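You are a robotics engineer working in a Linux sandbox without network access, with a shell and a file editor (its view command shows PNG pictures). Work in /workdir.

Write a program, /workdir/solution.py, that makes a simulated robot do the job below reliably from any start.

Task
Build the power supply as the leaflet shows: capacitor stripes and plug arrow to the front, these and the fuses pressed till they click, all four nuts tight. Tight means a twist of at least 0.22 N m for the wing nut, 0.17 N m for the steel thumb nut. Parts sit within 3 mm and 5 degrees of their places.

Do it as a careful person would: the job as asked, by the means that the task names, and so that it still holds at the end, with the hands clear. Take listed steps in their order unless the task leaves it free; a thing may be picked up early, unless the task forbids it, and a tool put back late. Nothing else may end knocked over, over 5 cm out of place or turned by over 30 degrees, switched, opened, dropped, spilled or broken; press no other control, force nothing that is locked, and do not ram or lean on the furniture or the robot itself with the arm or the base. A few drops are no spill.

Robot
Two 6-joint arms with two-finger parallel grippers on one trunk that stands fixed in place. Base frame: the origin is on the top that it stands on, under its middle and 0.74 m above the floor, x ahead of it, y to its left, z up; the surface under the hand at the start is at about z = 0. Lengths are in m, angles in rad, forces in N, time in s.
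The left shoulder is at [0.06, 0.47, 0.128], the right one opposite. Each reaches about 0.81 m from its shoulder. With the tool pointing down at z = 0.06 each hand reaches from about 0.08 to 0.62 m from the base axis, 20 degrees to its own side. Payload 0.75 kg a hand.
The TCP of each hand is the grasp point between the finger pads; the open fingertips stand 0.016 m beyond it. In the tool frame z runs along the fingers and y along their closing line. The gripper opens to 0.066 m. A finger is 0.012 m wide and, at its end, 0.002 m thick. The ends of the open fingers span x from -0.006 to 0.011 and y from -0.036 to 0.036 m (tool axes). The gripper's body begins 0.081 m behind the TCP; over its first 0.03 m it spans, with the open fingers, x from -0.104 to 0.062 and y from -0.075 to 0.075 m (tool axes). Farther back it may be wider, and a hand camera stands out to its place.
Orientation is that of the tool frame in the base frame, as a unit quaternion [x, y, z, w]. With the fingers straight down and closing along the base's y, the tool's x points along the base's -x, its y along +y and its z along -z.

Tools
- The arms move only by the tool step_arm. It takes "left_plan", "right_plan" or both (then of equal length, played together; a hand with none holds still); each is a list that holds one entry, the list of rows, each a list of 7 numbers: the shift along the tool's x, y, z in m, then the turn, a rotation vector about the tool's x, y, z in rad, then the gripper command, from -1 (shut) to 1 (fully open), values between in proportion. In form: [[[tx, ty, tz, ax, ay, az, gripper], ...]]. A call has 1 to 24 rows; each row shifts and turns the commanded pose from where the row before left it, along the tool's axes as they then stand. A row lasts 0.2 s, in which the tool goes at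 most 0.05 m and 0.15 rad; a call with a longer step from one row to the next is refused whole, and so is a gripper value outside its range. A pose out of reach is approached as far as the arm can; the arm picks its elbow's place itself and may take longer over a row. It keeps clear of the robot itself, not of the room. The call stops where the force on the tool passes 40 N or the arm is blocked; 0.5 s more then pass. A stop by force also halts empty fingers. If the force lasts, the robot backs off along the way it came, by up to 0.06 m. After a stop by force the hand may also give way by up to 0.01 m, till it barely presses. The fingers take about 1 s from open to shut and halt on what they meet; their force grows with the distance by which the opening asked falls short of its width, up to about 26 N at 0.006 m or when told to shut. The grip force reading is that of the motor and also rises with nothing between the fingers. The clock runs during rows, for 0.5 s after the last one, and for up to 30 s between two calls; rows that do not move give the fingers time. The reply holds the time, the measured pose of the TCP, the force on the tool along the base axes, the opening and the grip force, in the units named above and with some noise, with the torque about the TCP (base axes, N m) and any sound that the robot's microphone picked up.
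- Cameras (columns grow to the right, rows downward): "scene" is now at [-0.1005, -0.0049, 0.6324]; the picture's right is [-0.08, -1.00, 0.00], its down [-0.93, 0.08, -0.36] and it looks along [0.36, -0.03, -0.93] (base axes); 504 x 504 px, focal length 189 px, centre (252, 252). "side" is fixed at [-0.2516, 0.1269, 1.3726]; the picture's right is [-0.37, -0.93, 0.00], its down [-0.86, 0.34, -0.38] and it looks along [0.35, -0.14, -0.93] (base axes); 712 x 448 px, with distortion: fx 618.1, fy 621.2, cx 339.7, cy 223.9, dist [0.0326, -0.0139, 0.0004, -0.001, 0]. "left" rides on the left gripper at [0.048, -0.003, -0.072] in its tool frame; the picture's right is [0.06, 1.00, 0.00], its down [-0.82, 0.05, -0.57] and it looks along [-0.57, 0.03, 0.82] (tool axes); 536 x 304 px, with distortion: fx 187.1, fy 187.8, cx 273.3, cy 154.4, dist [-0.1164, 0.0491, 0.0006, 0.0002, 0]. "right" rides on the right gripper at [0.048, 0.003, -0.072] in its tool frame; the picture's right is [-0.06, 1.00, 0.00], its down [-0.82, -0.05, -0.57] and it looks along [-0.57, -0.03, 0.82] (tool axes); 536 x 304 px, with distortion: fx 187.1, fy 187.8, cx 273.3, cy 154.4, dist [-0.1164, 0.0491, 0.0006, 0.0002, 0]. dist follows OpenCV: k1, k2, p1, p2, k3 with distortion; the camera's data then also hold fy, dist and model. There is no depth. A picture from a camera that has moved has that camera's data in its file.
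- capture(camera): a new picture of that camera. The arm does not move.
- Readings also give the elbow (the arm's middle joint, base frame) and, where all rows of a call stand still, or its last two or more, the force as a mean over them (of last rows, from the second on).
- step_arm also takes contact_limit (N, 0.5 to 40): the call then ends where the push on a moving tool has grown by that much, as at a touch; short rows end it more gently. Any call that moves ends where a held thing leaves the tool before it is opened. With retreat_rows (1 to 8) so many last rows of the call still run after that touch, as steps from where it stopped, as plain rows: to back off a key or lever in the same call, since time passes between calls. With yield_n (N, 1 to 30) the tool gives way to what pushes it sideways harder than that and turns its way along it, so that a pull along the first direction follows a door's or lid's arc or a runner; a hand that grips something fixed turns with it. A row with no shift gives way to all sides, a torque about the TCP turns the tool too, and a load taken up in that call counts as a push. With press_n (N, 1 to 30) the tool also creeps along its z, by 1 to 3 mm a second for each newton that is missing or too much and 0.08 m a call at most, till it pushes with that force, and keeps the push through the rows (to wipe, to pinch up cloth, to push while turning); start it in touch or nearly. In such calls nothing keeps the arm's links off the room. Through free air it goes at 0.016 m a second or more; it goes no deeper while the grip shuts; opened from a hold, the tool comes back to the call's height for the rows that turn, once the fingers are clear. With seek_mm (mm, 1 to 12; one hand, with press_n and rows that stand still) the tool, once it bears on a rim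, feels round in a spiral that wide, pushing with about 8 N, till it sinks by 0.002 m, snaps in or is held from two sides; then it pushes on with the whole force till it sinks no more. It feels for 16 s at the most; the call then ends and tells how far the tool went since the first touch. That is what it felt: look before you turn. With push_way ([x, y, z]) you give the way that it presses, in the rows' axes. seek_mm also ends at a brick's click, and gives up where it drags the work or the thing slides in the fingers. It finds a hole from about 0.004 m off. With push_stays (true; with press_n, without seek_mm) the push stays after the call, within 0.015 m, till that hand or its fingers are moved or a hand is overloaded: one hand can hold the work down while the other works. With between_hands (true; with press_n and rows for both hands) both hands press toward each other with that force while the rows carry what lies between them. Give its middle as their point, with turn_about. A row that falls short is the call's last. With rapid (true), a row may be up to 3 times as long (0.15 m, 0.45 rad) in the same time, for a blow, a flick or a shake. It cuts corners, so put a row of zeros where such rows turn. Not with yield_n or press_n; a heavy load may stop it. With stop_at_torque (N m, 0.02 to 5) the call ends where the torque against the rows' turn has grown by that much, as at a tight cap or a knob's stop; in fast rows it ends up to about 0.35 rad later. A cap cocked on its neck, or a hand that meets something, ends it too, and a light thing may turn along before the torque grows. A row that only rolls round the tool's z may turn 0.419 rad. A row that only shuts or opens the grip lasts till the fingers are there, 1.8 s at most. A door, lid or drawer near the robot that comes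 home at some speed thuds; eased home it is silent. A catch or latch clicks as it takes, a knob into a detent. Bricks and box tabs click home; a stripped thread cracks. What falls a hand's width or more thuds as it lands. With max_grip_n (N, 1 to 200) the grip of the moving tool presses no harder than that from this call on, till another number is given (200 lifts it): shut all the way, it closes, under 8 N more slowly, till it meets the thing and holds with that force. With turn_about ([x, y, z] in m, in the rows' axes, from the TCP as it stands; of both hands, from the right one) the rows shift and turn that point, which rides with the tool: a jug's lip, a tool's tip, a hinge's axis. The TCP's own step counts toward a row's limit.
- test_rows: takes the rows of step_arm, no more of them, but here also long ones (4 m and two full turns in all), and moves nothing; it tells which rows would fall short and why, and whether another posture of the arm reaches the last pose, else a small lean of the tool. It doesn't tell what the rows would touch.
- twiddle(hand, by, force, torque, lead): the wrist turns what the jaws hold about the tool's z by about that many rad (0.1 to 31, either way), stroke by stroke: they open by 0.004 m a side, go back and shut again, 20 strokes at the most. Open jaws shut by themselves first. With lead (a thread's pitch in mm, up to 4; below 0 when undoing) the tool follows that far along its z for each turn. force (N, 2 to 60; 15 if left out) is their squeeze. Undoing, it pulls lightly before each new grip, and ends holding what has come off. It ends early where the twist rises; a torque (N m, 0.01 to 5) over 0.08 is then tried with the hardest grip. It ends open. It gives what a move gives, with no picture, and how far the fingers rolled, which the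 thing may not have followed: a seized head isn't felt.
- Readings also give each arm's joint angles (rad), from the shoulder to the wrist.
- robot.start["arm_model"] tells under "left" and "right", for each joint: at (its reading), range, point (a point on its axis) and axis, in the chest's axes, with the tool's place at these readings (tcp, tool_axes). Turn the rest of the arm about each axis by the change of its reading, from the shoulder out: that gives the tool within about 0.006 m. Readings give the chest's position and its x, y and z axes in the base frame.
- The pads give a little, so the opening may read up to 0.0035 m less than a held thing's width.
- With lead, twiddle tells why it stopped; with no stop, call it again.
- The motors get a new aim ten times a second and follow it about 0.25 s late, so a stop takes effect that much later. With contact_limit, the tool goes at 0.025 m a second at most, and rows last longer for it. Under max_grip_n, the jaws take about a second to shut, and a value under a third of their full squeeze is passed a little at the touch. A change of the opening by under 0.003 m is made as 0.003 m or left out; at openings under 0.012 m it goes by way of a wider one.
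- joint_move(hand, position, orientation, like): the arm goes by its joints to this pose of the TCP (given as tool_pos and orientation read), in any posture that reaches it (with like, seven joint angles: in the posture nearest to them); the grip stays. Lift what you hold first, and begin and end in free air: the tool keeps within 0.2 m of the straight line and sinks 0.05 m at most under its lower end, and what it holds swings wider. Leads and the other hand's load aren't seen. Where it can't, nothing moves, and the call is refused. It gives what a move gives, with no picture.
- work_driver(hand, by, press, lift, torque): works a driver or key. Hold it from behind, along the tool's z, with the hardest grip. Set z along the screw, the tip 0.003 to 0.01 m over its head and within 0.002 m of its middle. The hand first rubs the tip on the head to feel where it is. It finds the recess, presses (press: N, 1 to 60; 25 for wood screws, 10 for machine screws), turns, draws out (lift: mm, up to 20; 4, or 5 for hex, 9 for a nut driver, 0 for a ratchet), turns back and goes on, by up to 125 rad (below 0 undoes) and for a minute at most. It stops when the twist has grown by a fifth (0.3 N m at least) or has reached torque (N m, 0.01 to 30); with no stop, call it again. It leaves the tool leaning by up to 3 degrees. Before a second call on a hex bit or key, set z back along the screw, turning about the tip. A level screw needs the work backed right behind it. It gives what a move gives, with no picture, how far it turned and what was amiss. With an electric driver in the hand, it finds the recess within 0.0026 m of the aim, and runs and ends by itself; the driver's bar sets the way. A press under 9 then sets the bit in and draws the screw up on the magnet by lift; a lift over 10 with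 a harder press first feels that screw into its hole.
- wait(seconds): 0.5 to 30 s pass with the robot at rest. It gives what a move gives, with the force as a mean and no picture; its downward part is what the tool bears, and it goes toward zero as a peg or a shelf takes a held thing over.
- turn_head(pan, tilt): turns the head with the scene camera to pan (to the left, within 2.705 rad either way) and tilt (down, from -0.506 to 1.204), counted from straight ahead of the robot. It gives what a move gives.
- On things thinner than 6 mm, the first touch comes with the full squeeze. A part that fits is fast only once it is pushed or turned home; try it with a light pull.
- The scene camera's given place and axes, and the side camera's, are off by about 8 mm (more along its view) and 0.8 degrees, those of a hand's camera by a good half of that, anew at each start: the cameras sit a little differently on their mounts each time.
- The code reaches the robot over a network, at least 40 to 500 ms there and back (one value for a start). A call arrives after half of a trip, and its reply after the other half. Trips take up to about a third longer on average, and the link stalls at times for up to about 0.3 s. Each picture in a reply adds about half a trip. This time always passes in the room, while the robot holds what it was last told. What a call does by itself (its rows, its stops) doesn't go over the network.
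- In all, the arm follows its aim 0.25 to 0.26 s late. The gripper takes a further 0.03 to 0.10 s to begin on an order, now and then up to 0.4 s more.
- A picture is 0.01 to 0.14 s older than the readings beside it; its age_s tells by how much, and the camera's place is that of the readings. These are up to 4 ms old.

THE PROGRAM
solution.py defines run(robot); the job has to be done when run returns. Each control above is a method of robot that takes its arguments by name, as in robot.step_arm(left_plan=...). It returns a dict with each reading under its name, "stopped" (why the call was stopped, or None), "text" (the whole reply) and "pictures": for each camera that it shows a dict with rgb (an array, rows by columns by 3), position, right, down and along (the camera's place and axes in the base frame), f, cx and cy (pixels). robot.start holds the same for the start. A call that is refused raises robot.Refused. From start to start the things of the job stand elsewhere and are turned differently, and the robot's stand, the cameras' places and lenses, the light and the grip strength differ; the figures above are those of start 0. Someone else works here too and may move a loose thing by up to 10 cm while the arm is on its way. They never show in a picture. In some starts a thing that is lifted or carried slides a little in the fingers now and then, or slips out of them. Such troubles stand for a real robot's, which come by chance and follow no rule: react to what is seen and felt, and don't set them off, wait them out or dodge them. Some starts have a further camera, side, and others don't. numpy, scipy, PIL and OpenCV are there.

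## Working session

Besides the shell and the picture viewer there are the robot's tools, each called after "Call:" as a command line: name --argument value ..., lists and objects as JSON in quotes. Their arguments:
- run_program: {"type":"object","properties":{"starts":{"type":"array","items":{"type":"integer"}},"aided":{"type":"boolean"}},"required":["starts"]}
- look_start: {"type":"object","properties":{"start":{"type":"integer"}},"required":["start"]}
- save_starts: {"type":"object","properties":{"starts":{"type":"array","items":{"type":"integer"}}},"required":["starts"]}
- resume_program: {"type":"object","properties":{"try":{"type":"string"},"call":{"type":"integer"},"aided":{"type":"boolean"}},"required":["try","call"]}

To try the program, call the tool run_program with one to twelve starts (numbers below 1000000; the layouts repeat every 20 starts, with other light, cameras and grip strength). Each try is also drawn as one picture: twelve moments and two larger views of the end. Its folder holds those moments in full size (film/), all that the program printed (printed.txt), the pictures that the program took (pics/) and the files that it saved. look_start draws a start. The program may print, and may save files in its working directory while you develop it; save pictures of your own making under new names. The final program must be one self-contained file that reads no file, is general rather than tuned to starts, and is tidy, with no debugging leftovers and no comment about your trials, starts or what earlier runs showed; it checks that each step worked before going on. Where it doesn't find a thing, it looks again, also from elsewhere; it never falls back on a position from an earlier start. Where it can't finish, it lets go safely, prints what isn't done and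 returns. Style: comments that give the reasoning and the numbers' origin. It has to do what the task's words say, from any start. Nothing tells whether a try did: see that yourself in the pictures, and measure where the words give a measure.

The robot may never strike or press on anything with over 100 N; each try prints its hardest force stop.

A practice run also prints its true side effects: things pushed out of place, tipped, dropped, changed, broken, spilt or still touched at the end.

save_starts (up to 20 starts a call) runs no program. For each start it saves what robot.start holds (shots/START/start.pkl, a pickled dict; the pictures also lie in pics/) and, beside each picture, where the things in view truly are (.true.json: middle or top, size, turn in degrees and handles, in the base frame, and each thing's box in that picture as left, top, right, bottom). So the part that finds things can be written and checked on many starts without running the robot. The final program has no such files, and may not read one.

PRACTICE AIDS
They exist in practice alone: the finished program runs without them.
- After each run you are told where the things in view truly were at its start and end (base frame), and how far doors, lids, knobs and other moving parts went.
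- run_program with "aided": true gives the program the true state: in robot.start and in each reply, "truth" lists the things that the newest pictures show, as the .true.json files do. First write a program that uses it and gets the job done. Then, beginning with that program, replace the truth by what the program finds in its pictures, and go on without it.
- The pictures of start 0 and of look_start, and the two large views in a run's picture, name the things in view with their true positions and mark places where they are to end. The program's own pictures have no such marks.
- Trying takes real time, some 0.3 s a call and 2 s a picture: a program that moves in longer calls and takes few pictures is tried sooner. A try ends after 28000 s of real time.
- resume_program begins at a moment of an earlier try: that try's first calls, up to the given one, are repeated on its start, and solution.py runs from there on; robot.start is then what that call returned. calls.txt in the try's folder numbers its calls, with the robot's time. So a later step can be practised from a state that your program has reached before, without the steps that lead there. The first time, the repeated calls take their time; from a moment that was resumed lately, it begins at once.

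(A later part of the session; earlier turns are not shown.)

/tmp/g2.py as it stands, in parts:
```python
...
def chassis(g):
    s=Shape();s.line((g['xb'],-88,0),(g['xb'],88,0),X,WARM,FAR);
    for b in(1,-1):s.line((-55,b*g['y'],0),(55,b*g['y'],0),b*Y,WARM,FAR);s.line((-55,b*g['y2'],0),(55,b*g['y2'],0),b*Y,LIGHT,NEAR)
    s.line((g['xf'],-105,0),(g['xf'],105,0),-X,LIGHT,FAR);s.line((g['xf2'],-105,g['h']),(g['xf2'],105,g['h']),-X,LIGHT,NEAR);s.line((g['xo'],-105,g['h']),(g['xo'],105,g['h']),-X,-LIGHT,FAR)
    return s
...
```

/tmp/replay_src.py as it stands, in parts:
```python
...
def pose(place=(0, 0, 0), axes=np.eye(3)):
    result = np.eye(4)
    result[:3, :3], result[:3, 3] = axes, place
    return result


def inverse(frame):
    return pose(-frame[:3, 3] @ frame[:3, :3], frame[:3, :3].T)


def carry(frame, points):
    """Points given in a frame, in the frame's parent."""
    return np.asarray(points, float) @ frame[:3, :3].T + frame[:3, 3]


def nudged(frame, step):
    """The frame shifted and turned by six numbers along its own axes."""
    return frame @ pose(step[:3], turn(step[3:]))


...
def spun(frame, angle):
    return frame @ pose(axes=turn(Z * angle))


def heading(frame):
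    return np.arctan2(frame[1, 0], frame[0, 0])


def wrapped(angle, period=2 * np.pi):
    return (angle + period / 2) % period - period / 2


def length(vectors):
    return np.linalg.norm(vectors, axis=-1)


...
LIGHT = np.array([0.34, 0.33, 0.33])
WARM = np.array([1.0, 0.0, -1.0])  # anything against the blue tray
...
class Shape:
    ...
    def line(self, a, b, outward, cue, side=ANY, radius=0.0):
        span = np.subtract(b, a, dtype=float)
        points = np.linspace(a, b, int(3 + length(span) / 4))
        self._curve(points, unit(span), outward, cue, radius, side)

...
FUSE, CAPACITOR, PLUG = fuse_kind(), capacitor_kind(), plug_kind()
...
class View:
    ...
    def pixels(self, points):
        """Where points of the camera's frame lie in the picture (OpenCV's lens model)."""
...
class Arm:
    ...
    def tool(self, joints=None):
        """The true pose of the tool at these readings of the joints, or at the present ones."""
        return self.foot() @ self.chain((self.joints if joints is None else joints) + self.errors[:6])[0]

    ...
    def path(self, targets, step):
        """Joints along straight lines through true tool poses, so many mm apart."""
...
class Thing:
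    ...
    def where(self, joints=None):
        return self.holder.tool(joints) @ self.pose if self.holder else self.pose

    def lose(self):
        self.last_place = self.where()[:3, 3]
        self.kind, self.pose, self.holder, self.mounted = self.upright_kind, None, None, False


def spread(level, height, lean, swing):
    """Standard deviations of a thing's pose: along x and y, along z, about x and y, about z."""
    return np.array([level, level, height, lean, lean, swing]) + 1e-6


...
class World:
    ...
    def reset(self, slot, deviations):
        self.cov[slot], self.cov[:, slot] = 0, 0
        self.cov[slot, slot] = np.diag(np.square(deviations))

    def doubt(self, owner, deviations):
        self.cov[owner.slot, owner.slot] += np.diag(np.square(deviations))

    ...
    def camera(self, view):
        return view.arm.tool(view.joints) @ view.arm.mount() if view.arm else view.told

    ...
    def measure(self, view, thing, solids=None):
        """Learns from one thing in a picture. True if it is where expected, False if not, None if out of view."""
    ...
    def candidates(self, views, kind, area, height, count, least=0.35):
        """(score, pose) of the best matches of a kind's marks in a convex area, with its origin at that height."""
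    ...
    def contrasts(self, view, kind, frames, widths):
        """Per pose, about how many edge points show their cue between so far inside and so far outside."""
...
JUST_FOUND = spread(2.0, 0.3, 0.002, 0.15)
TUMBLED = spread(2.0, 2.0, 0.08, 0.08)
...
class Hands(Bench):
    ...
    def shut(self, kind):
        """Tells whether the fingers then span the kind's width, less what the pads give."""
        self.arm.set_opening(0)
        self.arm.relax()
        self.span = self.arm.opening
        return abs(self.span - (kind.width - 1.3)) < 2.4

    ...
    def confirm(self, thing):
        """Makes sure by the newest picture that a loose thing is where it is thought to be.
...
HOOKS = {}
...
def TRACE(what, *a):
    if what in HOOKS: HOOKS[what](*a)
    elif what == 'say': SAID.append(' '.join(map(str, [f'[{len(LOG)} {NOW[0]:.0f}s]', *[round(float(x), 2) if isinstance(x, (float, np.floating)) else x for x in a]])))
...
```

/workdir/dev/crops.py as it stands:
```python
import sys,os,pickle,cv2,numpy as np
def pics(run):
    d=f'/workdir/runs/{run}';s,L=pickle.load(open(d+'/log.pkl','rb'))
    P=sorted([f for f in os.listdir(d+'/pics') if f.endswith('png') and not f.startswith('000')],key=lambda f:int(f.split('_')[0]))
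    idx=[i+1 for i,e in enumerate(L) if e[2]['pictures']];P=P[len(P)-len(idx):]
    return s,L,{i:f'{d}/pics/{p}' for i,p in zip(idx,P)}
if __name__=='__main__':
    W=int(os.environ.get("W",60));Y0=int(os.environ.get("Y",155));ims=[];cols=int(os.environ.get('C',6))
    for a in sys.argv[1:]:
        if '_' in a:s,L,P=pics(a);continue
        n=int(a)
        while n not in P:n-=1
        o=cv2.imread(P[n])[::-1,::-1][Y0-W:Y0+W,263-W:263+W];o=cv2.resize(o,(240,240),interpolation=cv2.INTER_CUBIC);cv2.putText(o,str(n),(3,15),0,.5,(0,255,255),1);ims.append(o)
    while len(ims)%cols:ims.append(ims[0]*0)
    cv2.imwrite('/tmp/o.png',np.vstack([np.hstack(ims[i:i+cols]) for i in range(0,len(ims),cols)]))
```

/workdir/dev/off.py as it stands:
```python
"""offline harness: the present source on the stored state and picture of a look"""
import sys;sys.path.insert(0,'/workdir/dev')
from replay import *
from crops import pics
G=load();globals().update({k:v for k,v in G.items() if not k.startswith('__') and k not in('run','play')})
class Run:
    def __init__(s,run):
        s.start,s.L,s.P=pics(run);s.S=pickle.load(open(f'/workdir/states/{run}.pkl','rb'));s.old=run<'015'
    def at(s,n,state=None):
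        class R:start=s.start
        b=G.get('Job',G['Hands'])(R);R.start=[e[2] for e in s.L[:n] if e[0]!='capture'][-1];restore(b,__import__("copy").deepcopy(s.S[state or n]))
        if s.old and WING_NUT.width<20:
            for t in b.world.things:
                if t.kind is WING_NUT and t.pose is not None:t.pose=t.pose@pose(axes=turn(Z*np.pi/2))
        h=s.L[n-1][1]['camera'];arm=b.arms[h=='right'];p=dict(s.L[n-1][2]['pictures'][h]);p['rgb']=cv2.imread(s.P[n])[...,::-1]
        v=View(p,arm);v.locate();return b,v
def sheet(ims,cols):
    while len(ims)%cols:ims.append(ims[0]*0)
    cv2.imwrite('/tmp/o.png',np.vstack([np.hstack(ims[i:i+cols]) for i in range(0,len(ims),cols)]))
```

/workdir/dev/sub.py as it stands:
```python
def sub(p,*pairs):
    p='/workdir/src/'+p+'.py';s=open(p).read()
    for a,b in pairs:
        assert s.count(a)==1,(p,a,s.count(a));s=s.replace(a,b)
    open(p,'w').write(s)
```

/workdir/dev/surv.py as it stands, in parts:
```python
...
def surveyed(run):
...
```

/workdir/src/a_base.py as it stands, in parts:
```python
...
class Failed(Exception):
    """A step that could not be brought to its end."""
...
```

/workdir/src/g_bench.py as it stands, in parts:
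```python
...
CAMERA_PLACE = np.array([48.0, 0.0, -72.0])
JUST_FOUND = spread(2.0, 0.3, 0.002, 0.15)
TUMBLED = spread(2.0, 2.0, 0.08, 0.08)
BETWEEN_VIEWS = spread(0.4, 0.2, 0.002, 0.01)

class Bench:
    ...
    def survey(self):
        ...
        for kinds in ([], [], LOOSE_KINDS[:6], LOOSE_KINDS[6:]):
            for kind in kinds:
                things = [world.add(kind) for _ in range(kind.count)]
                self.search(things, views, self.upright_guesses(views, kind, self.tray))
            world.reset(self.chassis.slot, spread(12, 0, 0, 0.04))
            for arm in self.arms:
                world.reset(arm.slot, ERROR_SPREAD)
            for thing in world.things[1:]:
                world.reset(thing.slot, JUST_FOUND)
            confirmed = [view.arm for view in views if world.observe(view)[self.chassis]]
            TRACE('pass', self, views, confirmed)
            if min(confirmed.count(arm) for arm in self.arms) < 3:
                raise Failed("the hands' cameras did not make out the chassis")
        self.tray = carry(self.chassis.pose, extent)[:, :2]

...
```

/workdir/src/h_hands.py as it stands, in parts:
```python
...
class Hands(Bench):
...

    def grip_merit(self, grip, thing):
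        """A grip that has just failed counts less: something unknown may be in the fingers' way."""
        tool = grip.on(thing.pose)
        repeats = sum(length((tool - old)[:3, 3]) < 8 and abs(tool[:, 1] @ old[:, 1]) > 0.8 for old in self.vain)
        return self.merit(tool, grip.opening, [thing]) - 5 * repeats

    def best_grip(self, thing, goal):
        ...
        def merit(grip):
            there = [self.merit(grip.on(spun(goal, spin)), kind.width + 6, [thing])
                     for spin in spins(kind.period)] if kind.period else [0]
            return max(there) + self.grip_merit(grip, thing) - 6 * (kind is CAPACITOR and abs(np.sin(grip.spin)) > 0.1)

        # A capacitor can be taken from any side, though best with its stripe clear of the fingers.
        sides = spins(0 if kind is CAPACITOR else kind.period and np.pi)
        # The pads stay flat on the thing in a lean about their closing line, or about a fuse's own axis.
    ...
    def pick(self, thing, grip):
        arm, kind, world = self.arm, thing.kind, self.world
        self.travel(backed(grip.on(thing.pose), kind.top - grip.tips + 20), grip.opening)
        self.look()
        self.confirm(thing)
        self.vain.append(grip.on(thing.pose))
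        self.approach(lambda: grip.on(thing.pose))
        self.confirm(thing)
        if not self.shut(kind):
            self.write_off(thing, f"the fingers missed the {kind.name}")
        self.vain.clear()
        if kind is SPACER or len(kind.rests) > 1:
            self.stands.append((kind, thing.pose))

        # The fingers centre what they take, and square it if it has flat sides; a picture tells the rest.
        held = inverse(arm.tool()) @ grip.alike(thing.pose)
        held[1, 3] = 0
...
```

View /tmp/o.png

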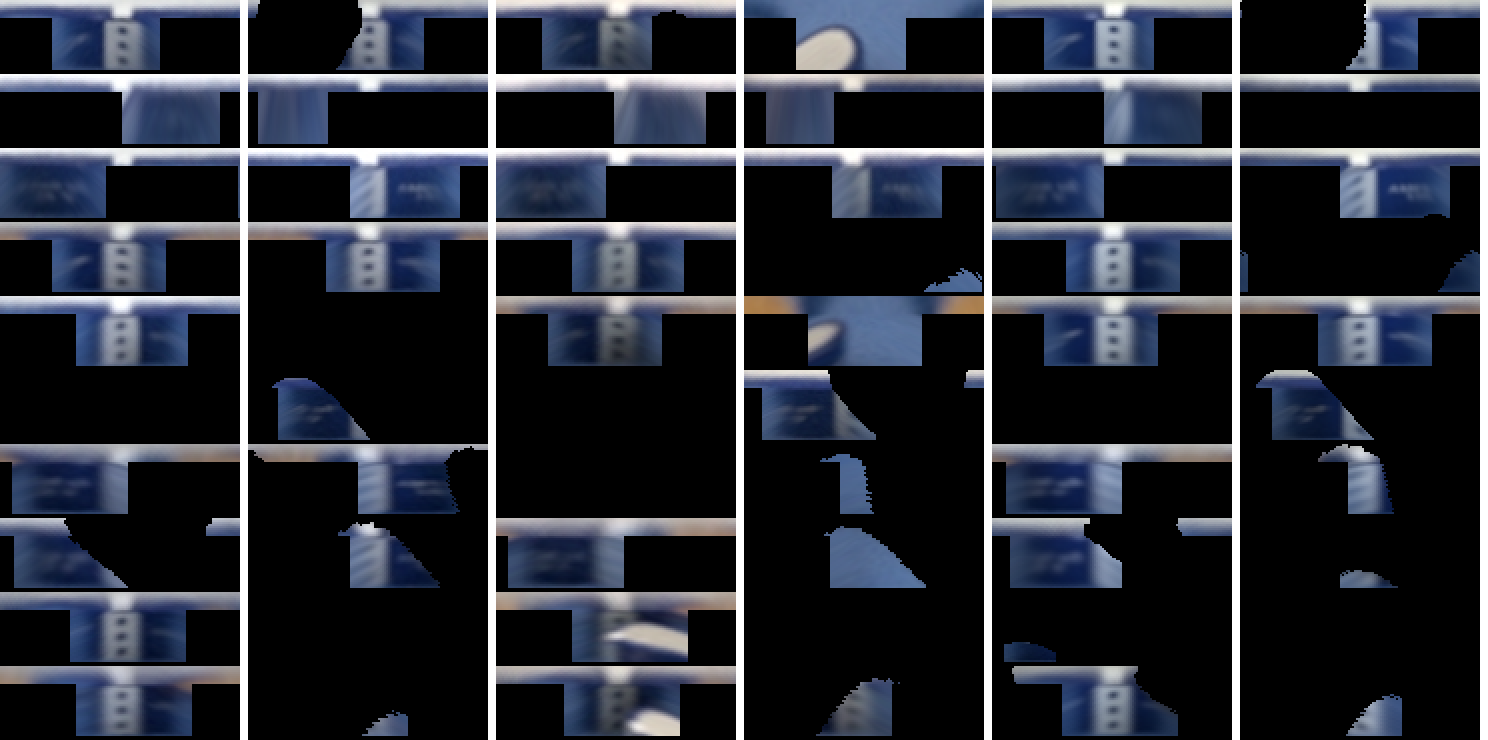

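```bash
cd /workdir && export OMP_NUM_THREADS=1 OPENBLAS_NUM_THREADS=1 && cat > /tmp/t.py <<'EOF'
import sys;sys.path.insert(0,'/workdir/dev')
from surv import *
HOOKS['candidate']=lambda k,score,share,f:k.name=='capacitor' and print('  ',k.name,round(score,2),round(share,2),f[:3,3].round(1),np.degrees(heading(f)).round())
HOOKS['sight']=lambda w,v,t,s,p:t.kind is CAPACITOR and s and print('    sight',t.pose[:3,3].round(1),np.degrees(heading(t.pose)).round(),s.agreeing,s.expected,np.degrees(s.step[5]).round(1))
old=World.candidates
def cand(self,views,kind,*a,**k):
    r=old(self,views,kind,*a,**k)
    if kind is CAPACITOR:print('cand',[(round(float(s),2),f[:3,3].round(1),np.degrees(heading(f)).round()) for s,f in r[:3]])
    return r
World.candidates=cand
b=surveyed(sys.argv[1]);print(np.degrees(heading(b.chassis.pose)))
EOF
python3 /tmp/t.py 029_start93
```

```text
cand [(0.81, array([ 335.5, -228.4,    5. ]), np.float64(-23.0)), (0.77, array([ 336.5, -173.4,    5. ]), np.float64(34.0)), (0.74, array([ 184.5, -181.4,    5. ]), np.float64(-112.0))]
cand [(0.82, array([ 335.9, -228.3,    5.3]), np.float64(-23.0))]
   capacitor 0.34 0.76 [ 335.9 -228.2    5.4] -25.0
cand [(0.77, array([ 336.2, -173.1,    5.3]), np.float64(34.0))]
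   capacitor 0.33 0.67 [ 336.2 -173.1    5.3] 34.0
    sight [ 335.9 -228.2    5.4] -25.0 19 19 -2.0
    sight [ 336.2 -173.1    5.3] 34.0 63 75 -25.4
    sight [ 335.8 -228.     5.4] -27.0 65 83 1.4
    sight [ 336.  -173.9    5.3] 9.0 56 83 -4.3
    sight [ 335.1 -228.5    5.5] -25.0 46 72 -0.1
    sight [ 335.4 -174.1    5.6] 5.0 32 75 -0.3
    sight [ 335.2 -228.6    5.4] -26.0 38 48 0.4
    sight [ 335.5 -174.1    5.6] 5.0 59 84 -1.1
    sight [ 335.1 -228.5    5.4] -25.0 68 83 0.2
    sight [ 335.4 -174.     5.5] 4.0 55 83 -0.3
-0.3664383070050462
```

```bash
cd /workdir && export OMP_NUM_THREADS=1 OPENBLAS_NUM_THREADS=1 && cat > /tmp/t.py <<'EOF'
import sys,re;sys.path.insert(0,'/workdir/dev')
from off import *
A=np.radians(np.arange(-180,180,3.0));im=np.full((900,1440,3),255,np.uint8)
for s in range(87,99):
    run=f'029_start{s}';R=Run(run)
    ns=[int(l[1:].split()[0]) for l in open(f'/workdir/runs/{run}/said.txt') if '  twist' in l]
    out=[]
    for n in ns:
        b,v=R.at(n);t=[t for t in b.world.things if t.holder][0];F=t.where(v.joints)
        frames=np.array([spun(F,a) for a in A])
        for k,w in enumerate((0.8,1.3,2.0)):
            c=b.world.contrasts(v,CAPACITOR,frames,w);c=c-np.median(c)
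            cv2.polylines(im,[np.c_[np.arange(120)*12,300*k+200-c*9].astype(np.int32)],False,(s*53%200,s*91%200,s*37%200))
            if k==1:out.append(f'{np.degrees(A[c.argmax()]):.0f}:{c.max():.1f}/{c[abs(wrapped(A-A[c.argmax()]))>.25].max():.1f}')
    print(s,*out,flush=True)
cv2.imwrite('/tmp/o.png',im)
EOF
python3 /tmp/t.py
```

```text
87 0:17.4/6.1 0:15.8/5.9 0:17.7/7.2 -3:16.7/7.6 -3:17.6/8.2 3:16.9/7.7 0:16.8/7.3 0:16.9/6.7 0:16.8/7.2
88 0:17.6/5.7 3:15.0/5.6 -3:15.5/5.6 -3:15.7/5.9 0:14.2/3.8 0:17.5/7.4 6:15.5/5.8 -3:16.1/5.7 -3:16.3/5.3 0:15.1/5.8
89 -3:18.7/6.2 -3:18.5/6.4 -3:18.6/6.4 -3:18.6/6.4 -3:17.4/6.6 -3:17.6/6.6 -3:19.0/7.1 -3:18.1/6.5
90 0:17.4/6.8 -3:14.9/5.6 0:15.8/5.9 0:15.8/5.6 0:16.2/5.2 0:14.8/4.8 0:15.4/4.3 3:14.9/5.6
91 3:18.2/6.9 3:16.5/4.9 0:17.4/5.8 0:17.7/6.6 3:17.5/5.9 0:17.5/5.3 0:18.3/5.5 0:17.7/5.6
92 0:17.5/5.5 0:16.6/5.6 0:17.4/6.3 0:17.6/6.4 0:18.2/5.4 0:17.5/5.2 0:18.1/6.4 0:18.0/6.2
93 0:18.0/6.2 0:16.0/6.3 0:17.2/6.6 0:16.6/6.5 24:10.1/4.2 -6:9.1/4.2 -6:8.7/6.2 -6:8.6/5.7
94 0:17.8/6.7 0:17.2/7.2 0:17.7/7.1 0:17.5/7.1 0:16.6/8.0 0:17.1/6.5 0:17.5/6.6 0:17.3/6.2
95 3:17.1/4.9 -3:17.2/5.4 -3:18.1/5.5 -3:17.9/5.5 0:17.8/5.7 0:17.4/4.8 0:18.1/5.3 -3:17.7/5.4
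96 0:17.0/4.5 0:16.3/6.8 0:17.0/7.1 0:16.6/6.5 0:18.0/7.7 0:17.2/6.3 0:17.4/6.4 0:17.4/6.5
97 3:17.0/5.3 -3:16.9/5.4 -3:17.9/5.9 0:17.3/5.5 -3:17.9/5.8 -3:16.1/5.5 -3:17.9/6.1 -3:17.2/5.8
98 0:18.6/8.8 0:16.8/6.7 -3:17.2/7.1 0:17.4/7.5 0:17.5/5.9 0:15.9/5.4 0:17.6/6.3 0:17.1/6.6
```

View /tmp/o.png

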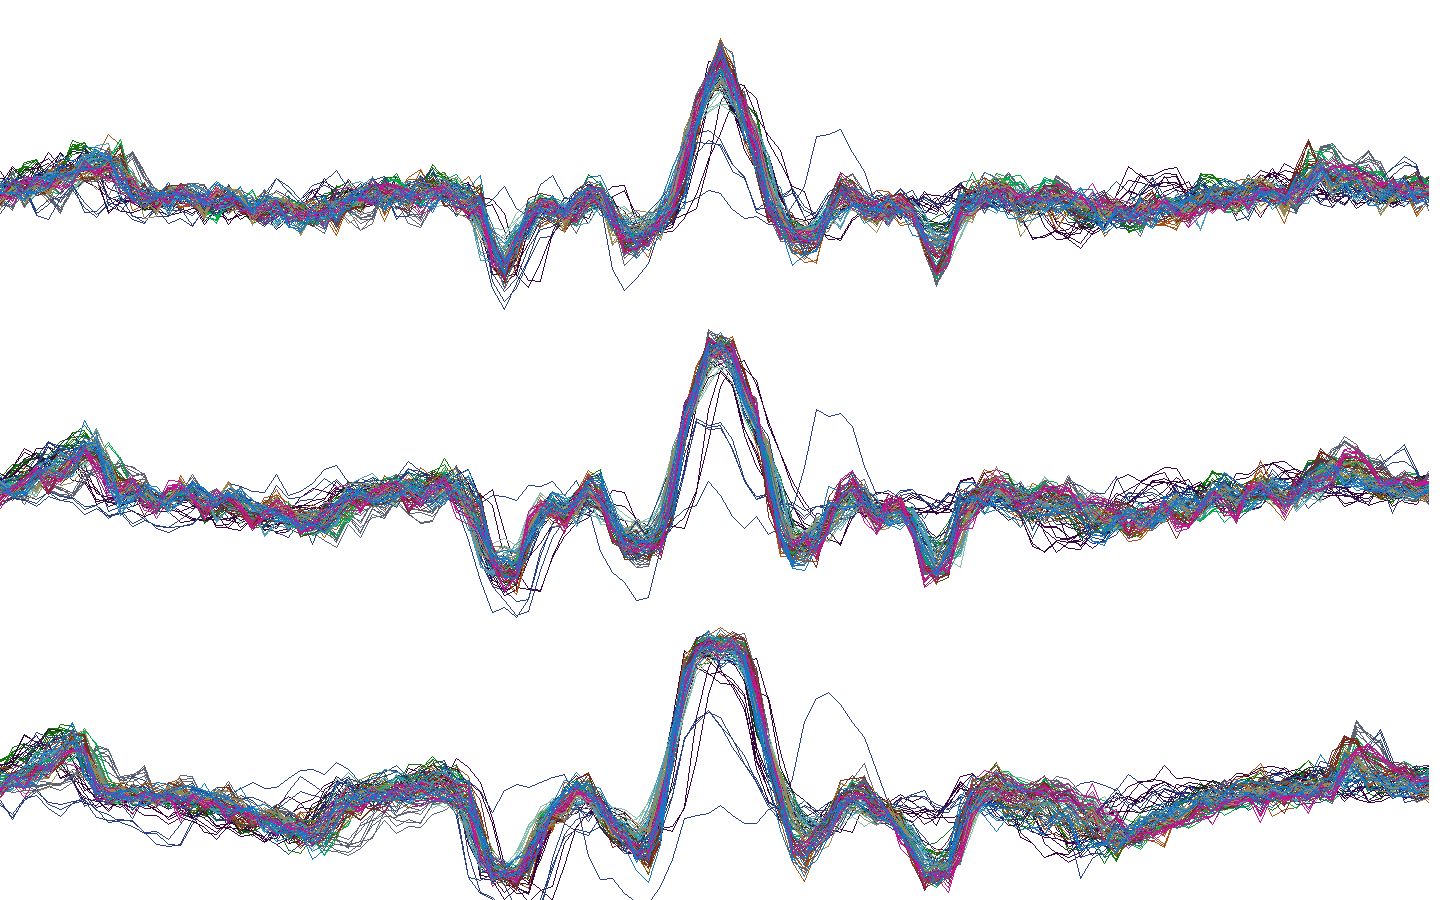

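```bash
cd /workdir && export OMP_NUM_THREADS=1 OPENBLAS_NUM_THREADS=1 && cat > /tmp/t.py <<'EOF'
import sys,re;sys.path.insert(0,'/workdir/dev')
from off import *
A=np.radians(np.arange(-180,180,3.0));im=np.full((900,1440,3),255,np.uint8)
for s in range(87,99):
    run=f'029_start{s}';R=Run(run);ns=[];cur=''
    for l in open(f'/workdir/runs/{run}/said.txt'):
        if '=====' in l:cur=l.split()[-1]
        if cur=='capacitor' and ('  confirm' in l or '  left' in l):ns.append(int(l[1:].split()[0]))
    out=[]
    for n in ns:
        b,v=R.at(n);t=min([t for t in b.world.things if t.kind is CAPACITOR and t.pose is not None],key=lambda t:length(t.pose[:2,3]-v.arm.tool(v.joints)[:2,3]));F=t.where(v.joints)
        frames=np.array([spun(F,a) for a in A])
        for k,w in enumerate((0.8,1.3,2.0)):
            c=b.world.contrasts(v,CAPACITOR,frames,w);c=c-np.median(c)
            cv2.polylines(im,[np.c_[np.arange(120)*12,300*k+200-c*9].astype(np.int32)],False,(s*53%200,s*91%200,s*37%200))
            if k==1:out.append(f'{np.degrees(A[c.argmax()]):.0f}:{c.max():.1f}/{c[60]:.1f}/{c[abs(wrapped(A-A[c.argmax()]))>.25].max():.1f}')
    print(s,*out,flush=True)
cv2.imwrite('/tmp/o.png',im)
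EOF
python3 /tmp/t.py
```

```text
87 0:17.2/17.2/10.3 -3:18.3/17.9/8.9 0:18.3/18.3/11.1 0:17.0/17.0/9.4 3:18.0/17.9/8.8 -3:18.0/17.9/11.4
88 0:16.2/16.2/9.3 0:17.4/17.4/8.3 0:14.3/14.3/10.1 0:17.0/17.0/9.0 -3:18.4/18.1/8.8 0:15.4/15.4/9.2
89 3:17.0/16.8/9.9 0:17.9/17.9/8.4 3:18.5/18.4/10.9 0:17.5/17.5/9.9 0:18.4/18.4/8.9 0:19.2/19.2/11.5
90 0:15.9/15.9/8.4 0:18.4/18.4/9.7 -3:16.3/15.6/9.3 0:15.7/15.7/8.9 0:17.7/17.7/8.2 0:16.0/16.0/9.8
91 -3:17.8/17.3/9.2 3:18.5/16.9/8.1 -3:15.5/14.7/9.6 3:17.7/16.7/9.8 0:17.9/17.9/7.9 -3:17.8/17.0/10.1
92 0:17.6/17.6/9.4 0:18.5/18.5/8.2 0:19.5/19.5/11.5 0:17.3/17.3/9.6 0:19.0/19.0/9.3 0:19.4/19.4/11.5
93 0:16.4/16.4/9.7 0:17.8/17.8/9.1 0:17.2/17.2/11.1 27:10.7/0.6/7.1 30:12.9/0.4/5.5 0:9.1/9.1/8.8
94 3:15.3/15.3/9.2 3:16.7/16.7/8.2 0:16.5/16.5/10.7 0:15.7/15.7/9.1 3:17.5/17.4/8.9 0:17.2/17.2/11.2
95 0:17.7/17.7/9.3 0:17.9/17.9/7.5 0:20.0/20.0/12.1 0:17.5/17.5/9.5 -3:19.1/18.5/9.2 0:18.1/18.1/11.6
96 0:15.1/15.1/8.5 0:16.4/16.4/7.8 0:17.2/17.2/9.4 0:16.9/16.9/8.9 0:17.9/17.9/8.9 -3:16.0/15.9/10.1
97 0:17.0/17.0/9.4 0:18.4/18.4/8.4 0:20.2/20.2/12.0 0:18.0/18.0/10.1 0:18.8/18.8/9.6 0:19.1/19.1/11.2
98 3:18.1/17.8/9.6 -3:18.3/17.6/9.0 0:18.4/18.4/10.4 0:16.8/16.8/9.9 3:17.3/17.0/8.6 0:18.1/18.1/10.1
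```

```bash
cd /workdir && export OMP_NUM_THREADS=1 OPENBLAS_NUM_THREADS=1 && cat dev/sub.py && grep -n "def wrapped" -A4 src/a_base.py && python3 - <<'EOF'
import sys;sys.path.insert(0,'/workdir/dev')
from sub import sub
sub('g_bench',("""JUST_FOUND = spread(2.0, 0.3, 0.002, 0.15)
""","""JUST_FOUND = spread(2.0, 0.3, 0.002, 0.15)
FITTED = spread(2.0, 0.3, 0.002, 0.06)
"""),("""                world.reset(thing.slot, JUST_FOUND)
""","""                world.reset(thing.slot, FITTED)
"""))
sub('h_hands',("""    def grip_merit(self, grip, thing):
""",'''    def confirm_stripe(self, thing):
        """Makes sure that a capacitor's stripe faces the camera: from afar, its minus signs can pass for its edge."""
        frames = np.array([spun(thing.pose, spin) for spin in (0, *np.linspace(-0.7, 0.7, 14))])
        counts = self.world.contrasts(self.view, CAPACITOR, frames, 1.3)
        TRACE('say', '  stripe', counts[0] - np.median(counts))
        if counts[0] < np.median(counts) + 8:  # its two edges have 18 points
            thing.lose()
            raise Failed("the capacitor's stripe is not where it seemed to be")

    def grip_merit(self, grip, thing):
'''),("""            return max(there) + self.grip_merit(grip, thing) - 6 * (kind is CAPACITOR and abs(np.sin(grip.spin)) > 0.1)

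        # A capacitor can be taken from any side, though best with its stripe clear of the fingers.
""","""            return max(there) + self.grip_merit(grip, thing) - 8 * (kind is CAPACITOR) * abs(wrapped(grip.spin)) ** 0.3

        # A capacitor can be taken from any side, though best with its stripe toward the camera.
"""),("""        self.confirm(thing)
        if not self.shut(kind):
""","""        self.confirm(thing)
        if kind is CAPACITOR and grip.spin == 0 and not thing.mounted:
            self.confirm_stripe(thing)
        if not self.shut(kind):
"""))
EOF
cat > /tmp/t.py <<'EOF'
import sys,re;sys.path.insert(0,'/workdir/dev')
from off import *
for s in range(87,99):
    run=f'029_start{s}';R=Run(run);ns=[];cur=''
    for l in open(f'/workdir/runs/{run}/said.txt'):
        if '=====' in l:cur=l.split()[-1]
        if cur=='capacitor' and ('  confirm' in l):ns.append(int(l[1:].split()[0]))
    out=[]
    for n in ns[1::2]:
        b,v=R.at(n);t=min([t for t in b.world.things if t.kind is CAPACITOR and t.pose is not None],key=lambda t:length(t.pose[:2,3]-v.arm.tool(v.joints)[:2,3]));F=t.where(v.joints)
        def lead(F):
            c=b.world.contrasts(v,CAPACITOR,np.array([spun(F,a) for a in (0,*np.linspace(-.7,.7,14))]),1.3);return c[0]-np.median(c)
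        wrong={a:lead(spun(F,np.radians(a))) for a in range(15,346,5)};w=max(wrong,key=wrong.get)
        out.append(f'right {lead(F):.1f} wrong {wrong[w]:.1f}@{w}')
    print(s,*out,flush=True)
EOF
python3 /tmp/t.py
```

```text
def sub(p,*pairs):
    p='/workdir/src/'+p+'.py';s=open(p).read()
    for a,b in pairs:
        assert s.count(a)==1,(p,a,s.count(a));s=s.replace(a,b)
    open(p,'w').write(s)
70:def wrapped(angle, period=2 * np.pi):
71-    return (angle + period / 2) % period - period / 2
72-
73-
74-def length(vectors):
87 right 18.9 wrong 5.3@200 right 17.0 wrong 5.1@200
88 right 17.7 wrong 6.1@15 right 18.7 wrong 5.7@200
89 right 17.3 wrong 6.3@150 right 18.7 wrong 5.5@215
90 right 18.7 wrong 6.0@210 right 19.0 wrong 5.8@215
91 right 17.0 wrong 5.5@210 right 18.6 wrong 5.0@210
92 right 18.5 wrong 5.4@145 right 20.2 wrong 5.7@210
93 right 19.0 wrong 6.9@135 right 1.2 wrong 12.7@30
94 right 17.3 wrong 5.8@210 right 18.0 wrong 5.6@210
95 right 17.7 wrong 5.2@140 right 18.6 wrong 5.2@215
96 right 16.9 wrong 5.3@135 right 18.0 wrong 6.0@210
97 right 17.8 wrong 5.5@145 right 19.8 wrong 6.1@215
98 right 18.1 wrong 5.4@210 right 17.1 wrong 6.2@60
```

```bash
cd /workdir && export OMP_NUM_THREADS=1 OPENBLAS_NUM_THREADS=1 && python3 dev/surv.py 029_start{87..98}
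```

```text
029_start87 19 s 
029_start88 19 s 
029_start89 20 s 
029_start90 19 s capacitor MISSING; 
029_start91 19 s 
029_start92 19 s 
029_start93 19 s 
029_start94 19 s 
029_start95 20 s 
029_start96 21 s 
029_start97 19 s 
029_start98 18 s capacitor [-0.21  0.05  0.56] -33; 
```

```bash
cd /workdir && export OMP_NUM_THREADS=1 OPENBLAS_NUM_THREADS=1 && cat > /tmp/t.py <<'EOF'
import sys;sys.path.insert(0,'/workdir/dev')
from surv import *
ims=[]
HOOKS['candidate']=lambda k,score,share,f:k.name=='capacitor' and print('  ',k.name,round(score,2),round(share,2),f[:3,3].round(1),np.degrees(heading(f)).round())
def sight(w,v,t,s,p):
    if t.kind is CAPACITOR and s:
        print('    sight',t.pose[:3,3].round(1),np.degrees(heading(t.pose)).round(),s.agreeing,s.expected,np.degrees(s.step[5]).round(1),np.sqrt(np.diag(p)).round(3))
        rel=inverse(w.camera(v))@t.pose;c=v.pixels(carry(rel,20*Z)).round().astype(int);W=36;K=5
        o=np.pad(v.rgb,((W,W),(W,W),(0,0)))[c[1]:c[1]+2*W,c[0]:c[0]+2*W,::-1].astype(np.uint8);o=cv2.resize(o,None,fx=K,fy=K,interpolation=cv2.INTER_CUBIC)
        for r,col in ((rel,(0,255,0)),(nudged(rel,s.step),(0,0,255))):
            for q in v.pixels(carry(r,CAPACITOR.edges[-18:,:3])):cv2.circle(o,tuple(((q-c+W+.5)*K).astype(int)),1,col,-1)
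        ims.append(o[::-1,::-1])
HOOKS['sight']=sight
b=surveyed(sys.argv[1]);sheet(ims,4)
EOF
python3 /tmp/t.py 029_start98
```

```text
   capacitor 0.33 0.66 [ 333.1 -229.7    5.5] -57.0
   capacitor 0.31 0.73 [ 333.6 -174.7    5.6] 35.0
    sight [ 333.6 -174.7    5.6] 35.0 55 74 1.8 [2.43 2.77 0.5  0.   0.   0.06]
    sight [ 333.1 -229.7    5.5] -57.0 53 79 -0.6 [2.36 2.33 0.52 0.   0.   0.06]
    sight [ 333.6 -174.7    5.6] 36.0 53 65 -2.0 [0.33 0.41 0.6  0.   0.   0.05]
    sight [ 333.1 -229.8    5.5] -57.0 51 74 -0.0 [0.39 0.32 0.52 0.   0.   0.02]
    sight [ 333.6 -174.7    5.5] 34.0 27 65 0.1 [0.22 0.26 0.35 0.   0.   0.02]
    sight [ 333.  -229.7    5.6] -57.0 55 90 -0.7 [0.27 0.22 0.32 0.   0.   0.02]
    sight [ 333.6 -174.7    5.5] 34.0 73 83 0.4 [0.21 0.21 0.3  0.   0.   0.02]
    sight [ 333.6 -174.7    5.5] 35.0 21 25 0.1 [0.2  0.19 0.26 0.   0.   0.01]
    sight [ 333.  -229.7    5.6] -58.0 34 44 0.0 [0.19 0.18 0.24 0.   0.   0.01]
    sight [ 333.  -229.7    5.6] -58.0 20 21 -0.0 [0.18 0.17 0.24 0.   0.   0.01]
```

View /tmp/o.png

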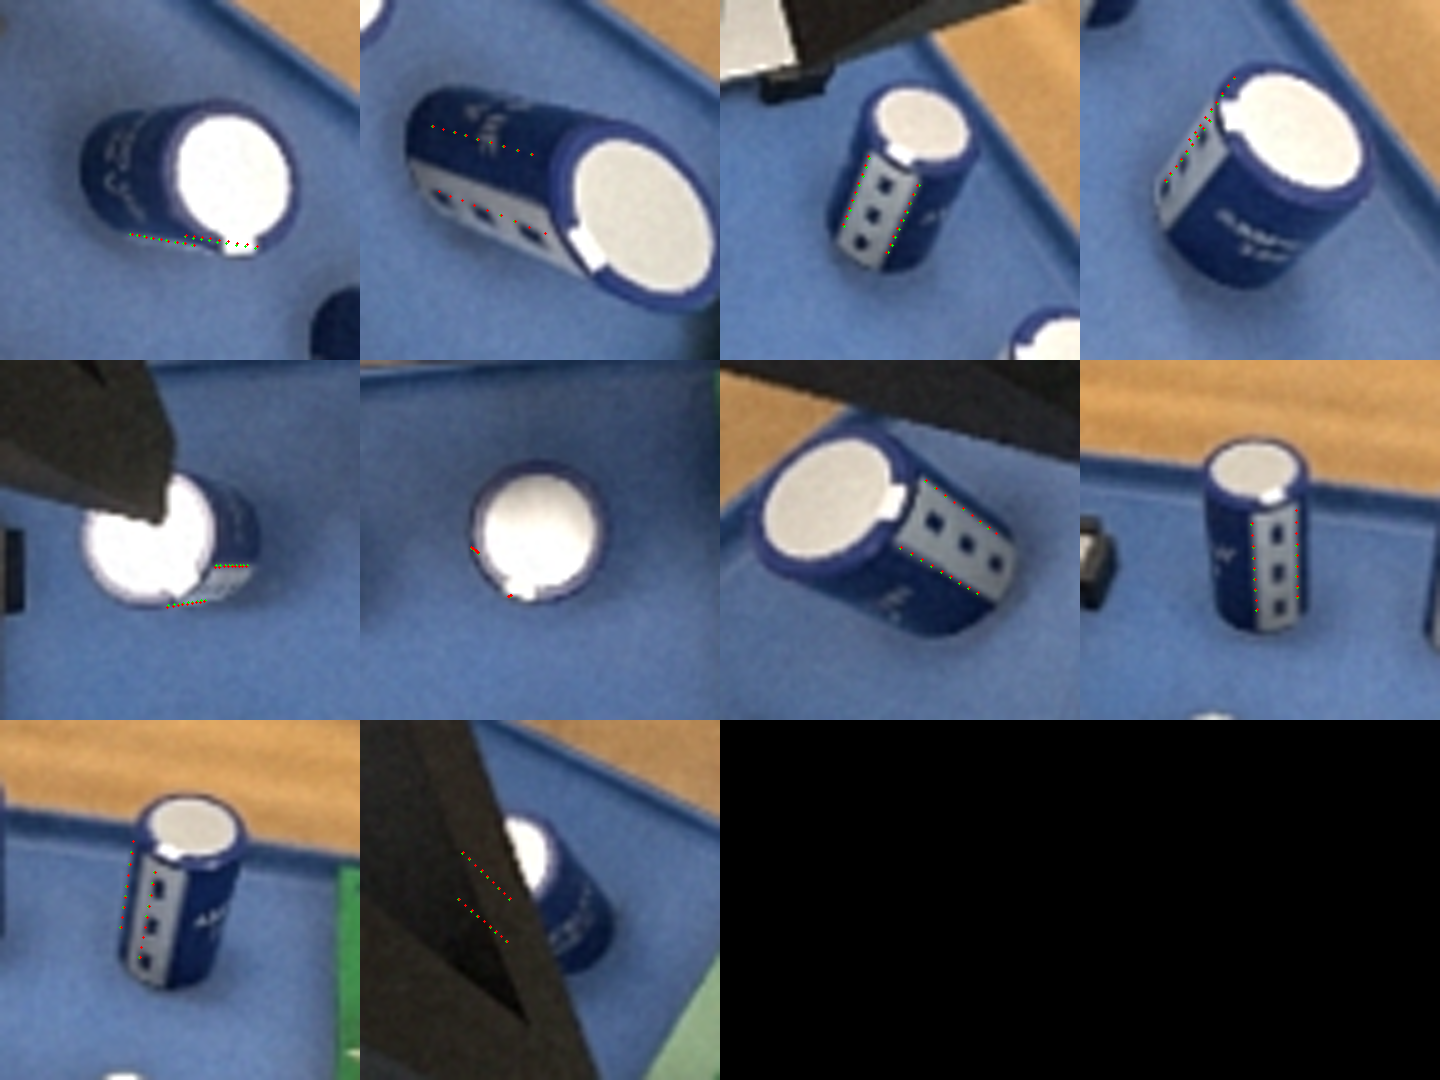

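```bash
cd /workdir && export OMP_NUM_THREADS=1 OPENBLAS_NUM_THREADS=1 && python3 - <<'EOF'
import sys;sys.path.insert(0,'/workdir/dev')
from sub import sub
sub('c_kinds',("""        kind.line((-11.2, sign * 5.45, 9), (-11.2, sign * 5.45, 35), sign * Y, WARM)
""","""        kind.line((-11.2, sign * 5.45, 9), (-11.2, sign * 5.45, 35), sign * Y, WARM)
        kind.line((-10.2, sign * 2.6, 40), (-11.6, sign * 2.6, 40), sign * Y, LIGHT)  # its notch in the rim
"""))
sub('h_hands',("np.median(counts) + 8:","np.median(counts) + 10:"))
sub('g_bench',("""                frame = [*self.world.candidates(views, kind, middle[None, :2], middle[2], 1), (0, frame)][0][1]
""","""                frame = [*self.world.candidates(views, kind, middle[None, :2], middle[2], 1), (0, frame)][0][1]
                deviations = deviations if deviations is TUMBLED else FITTED
"""))
EOF
cat > /tmp/t2.py <<'EOF'
import sys,re;sys.path.insert(0,'/workdir/dev')
from off import *
ims=[]
for s in range(87,99):
    run=f'029_start{s}';R=Run(run)
    ns=[(int(l[1:].split()[0]),float(l.split('twist')[1].split()[0])) for l in open(f'/workdir/runs/{run}/said.txt') if '  twist' in l]
    out=[]
    for n,old in ns:
        b,v=R.at(n);t=[t for t in b.world.things if t.holder][0];w=b.world
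        w.doubt(t,spread(0.05,0.5,0.002,0.12));ok=w.measure(v,t);out.append(f'{wrapped(heading(t.pose)*57.3-old,360):.1f}'+'!'*(not ok))
        if n in (ns[3][0],ns[-1][0]):
            rel=inverse(w.camera(v))@t.where(v.joints);c=v.pixels(carry(rel,(-8,0,33))).round().astype(int);W=40;K=3
            o=np.pad(v.rgb,((W,W),(W,W),(0,0)))[c[1]:c[1]+2*W,c[0]:c[0]+2*W,::-1].astype(np.uint8);o=cv2.resize(o,None,fx=K,fy=K,interpolation=cv2.INTER_CUBIC)
            for q in v.pixels(carry(rel,CAPACITOR.edges[-24:,:3])):cv2.circle(o,tuple(((q-c+W+.5)*K).astype(int)),1,(0,0,255),-1)
            ims.append(o[::-1,::-1])
    print(s,*out,flush=True)
sheet(ims,6)
EOF
python3 /tmp/t2.py; python3 dev/surv.py 029_start{87..98} 028_start{5,6,7,8,10} 027_start{1..4}
```

```text
87 0.1 0.1 0.2 0.1 -0.0 0.0 0.2 0.2 0.2
88 0.1 -0.3 -0.1 -0.0 -0.0 0.3! -0.0 -0.0 -0.0 0.9!
89 -0.2 -0.3 -0.3 -0.2 -0.3 -0.3 -0.3 -0.4
90 0.2 0.2 0.0 0.3 -0.1 -0.1 -0.1 0.0
91 0.3 -0.1 0.1 0.3 0.1 0.1 0.1 0.2
92 0.1 0.0 -0.0 -0.1 0.2 0.1 0.2 0.1
93 -0.0 -0.6 0.1 0.1 28.4 0.1 -0.0 0.1
94 -0.3 -0.1 -0.2 -0.1 -0.6 -0.1 -0.2 -0.1
95 0.3 0.1 0.1 0.1 0.3 0.2 0.2 0.2
96 0.0 0.1 0.1 -0.1 0.1 0.1 0.0 0.2
97 0.2 0.2 0.2 0.2 0.1 0.2 0.3 0.3
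98 0.5 0.1 0.2 0.1 0.2 0.3 0.4 0.2
029_start87 19 s 
029_start88 18 s 
029_start89 20 s 
029_start90 19 s capacitor MISSING; 
029_start91 19 s 
029_start92 19 s 
029_start93 20 s 
029_start94 19 s 
029_start95 20 s 
029_start96 21 s 
029_start97 20 s 
029_start98 18 s 
028_start5 20 s transformer [ 27.5  -13.23   0.38] 0; 
028_start6 18 s 
028_start7 20 s 
028_start8 18 s plug [ 11.65 -27.88   0.44] 6; 
028_start10 19 s 
027_start1 18 s 
027_start2 18 s 
027_start3 18 s 
027_start4 20 s 
```

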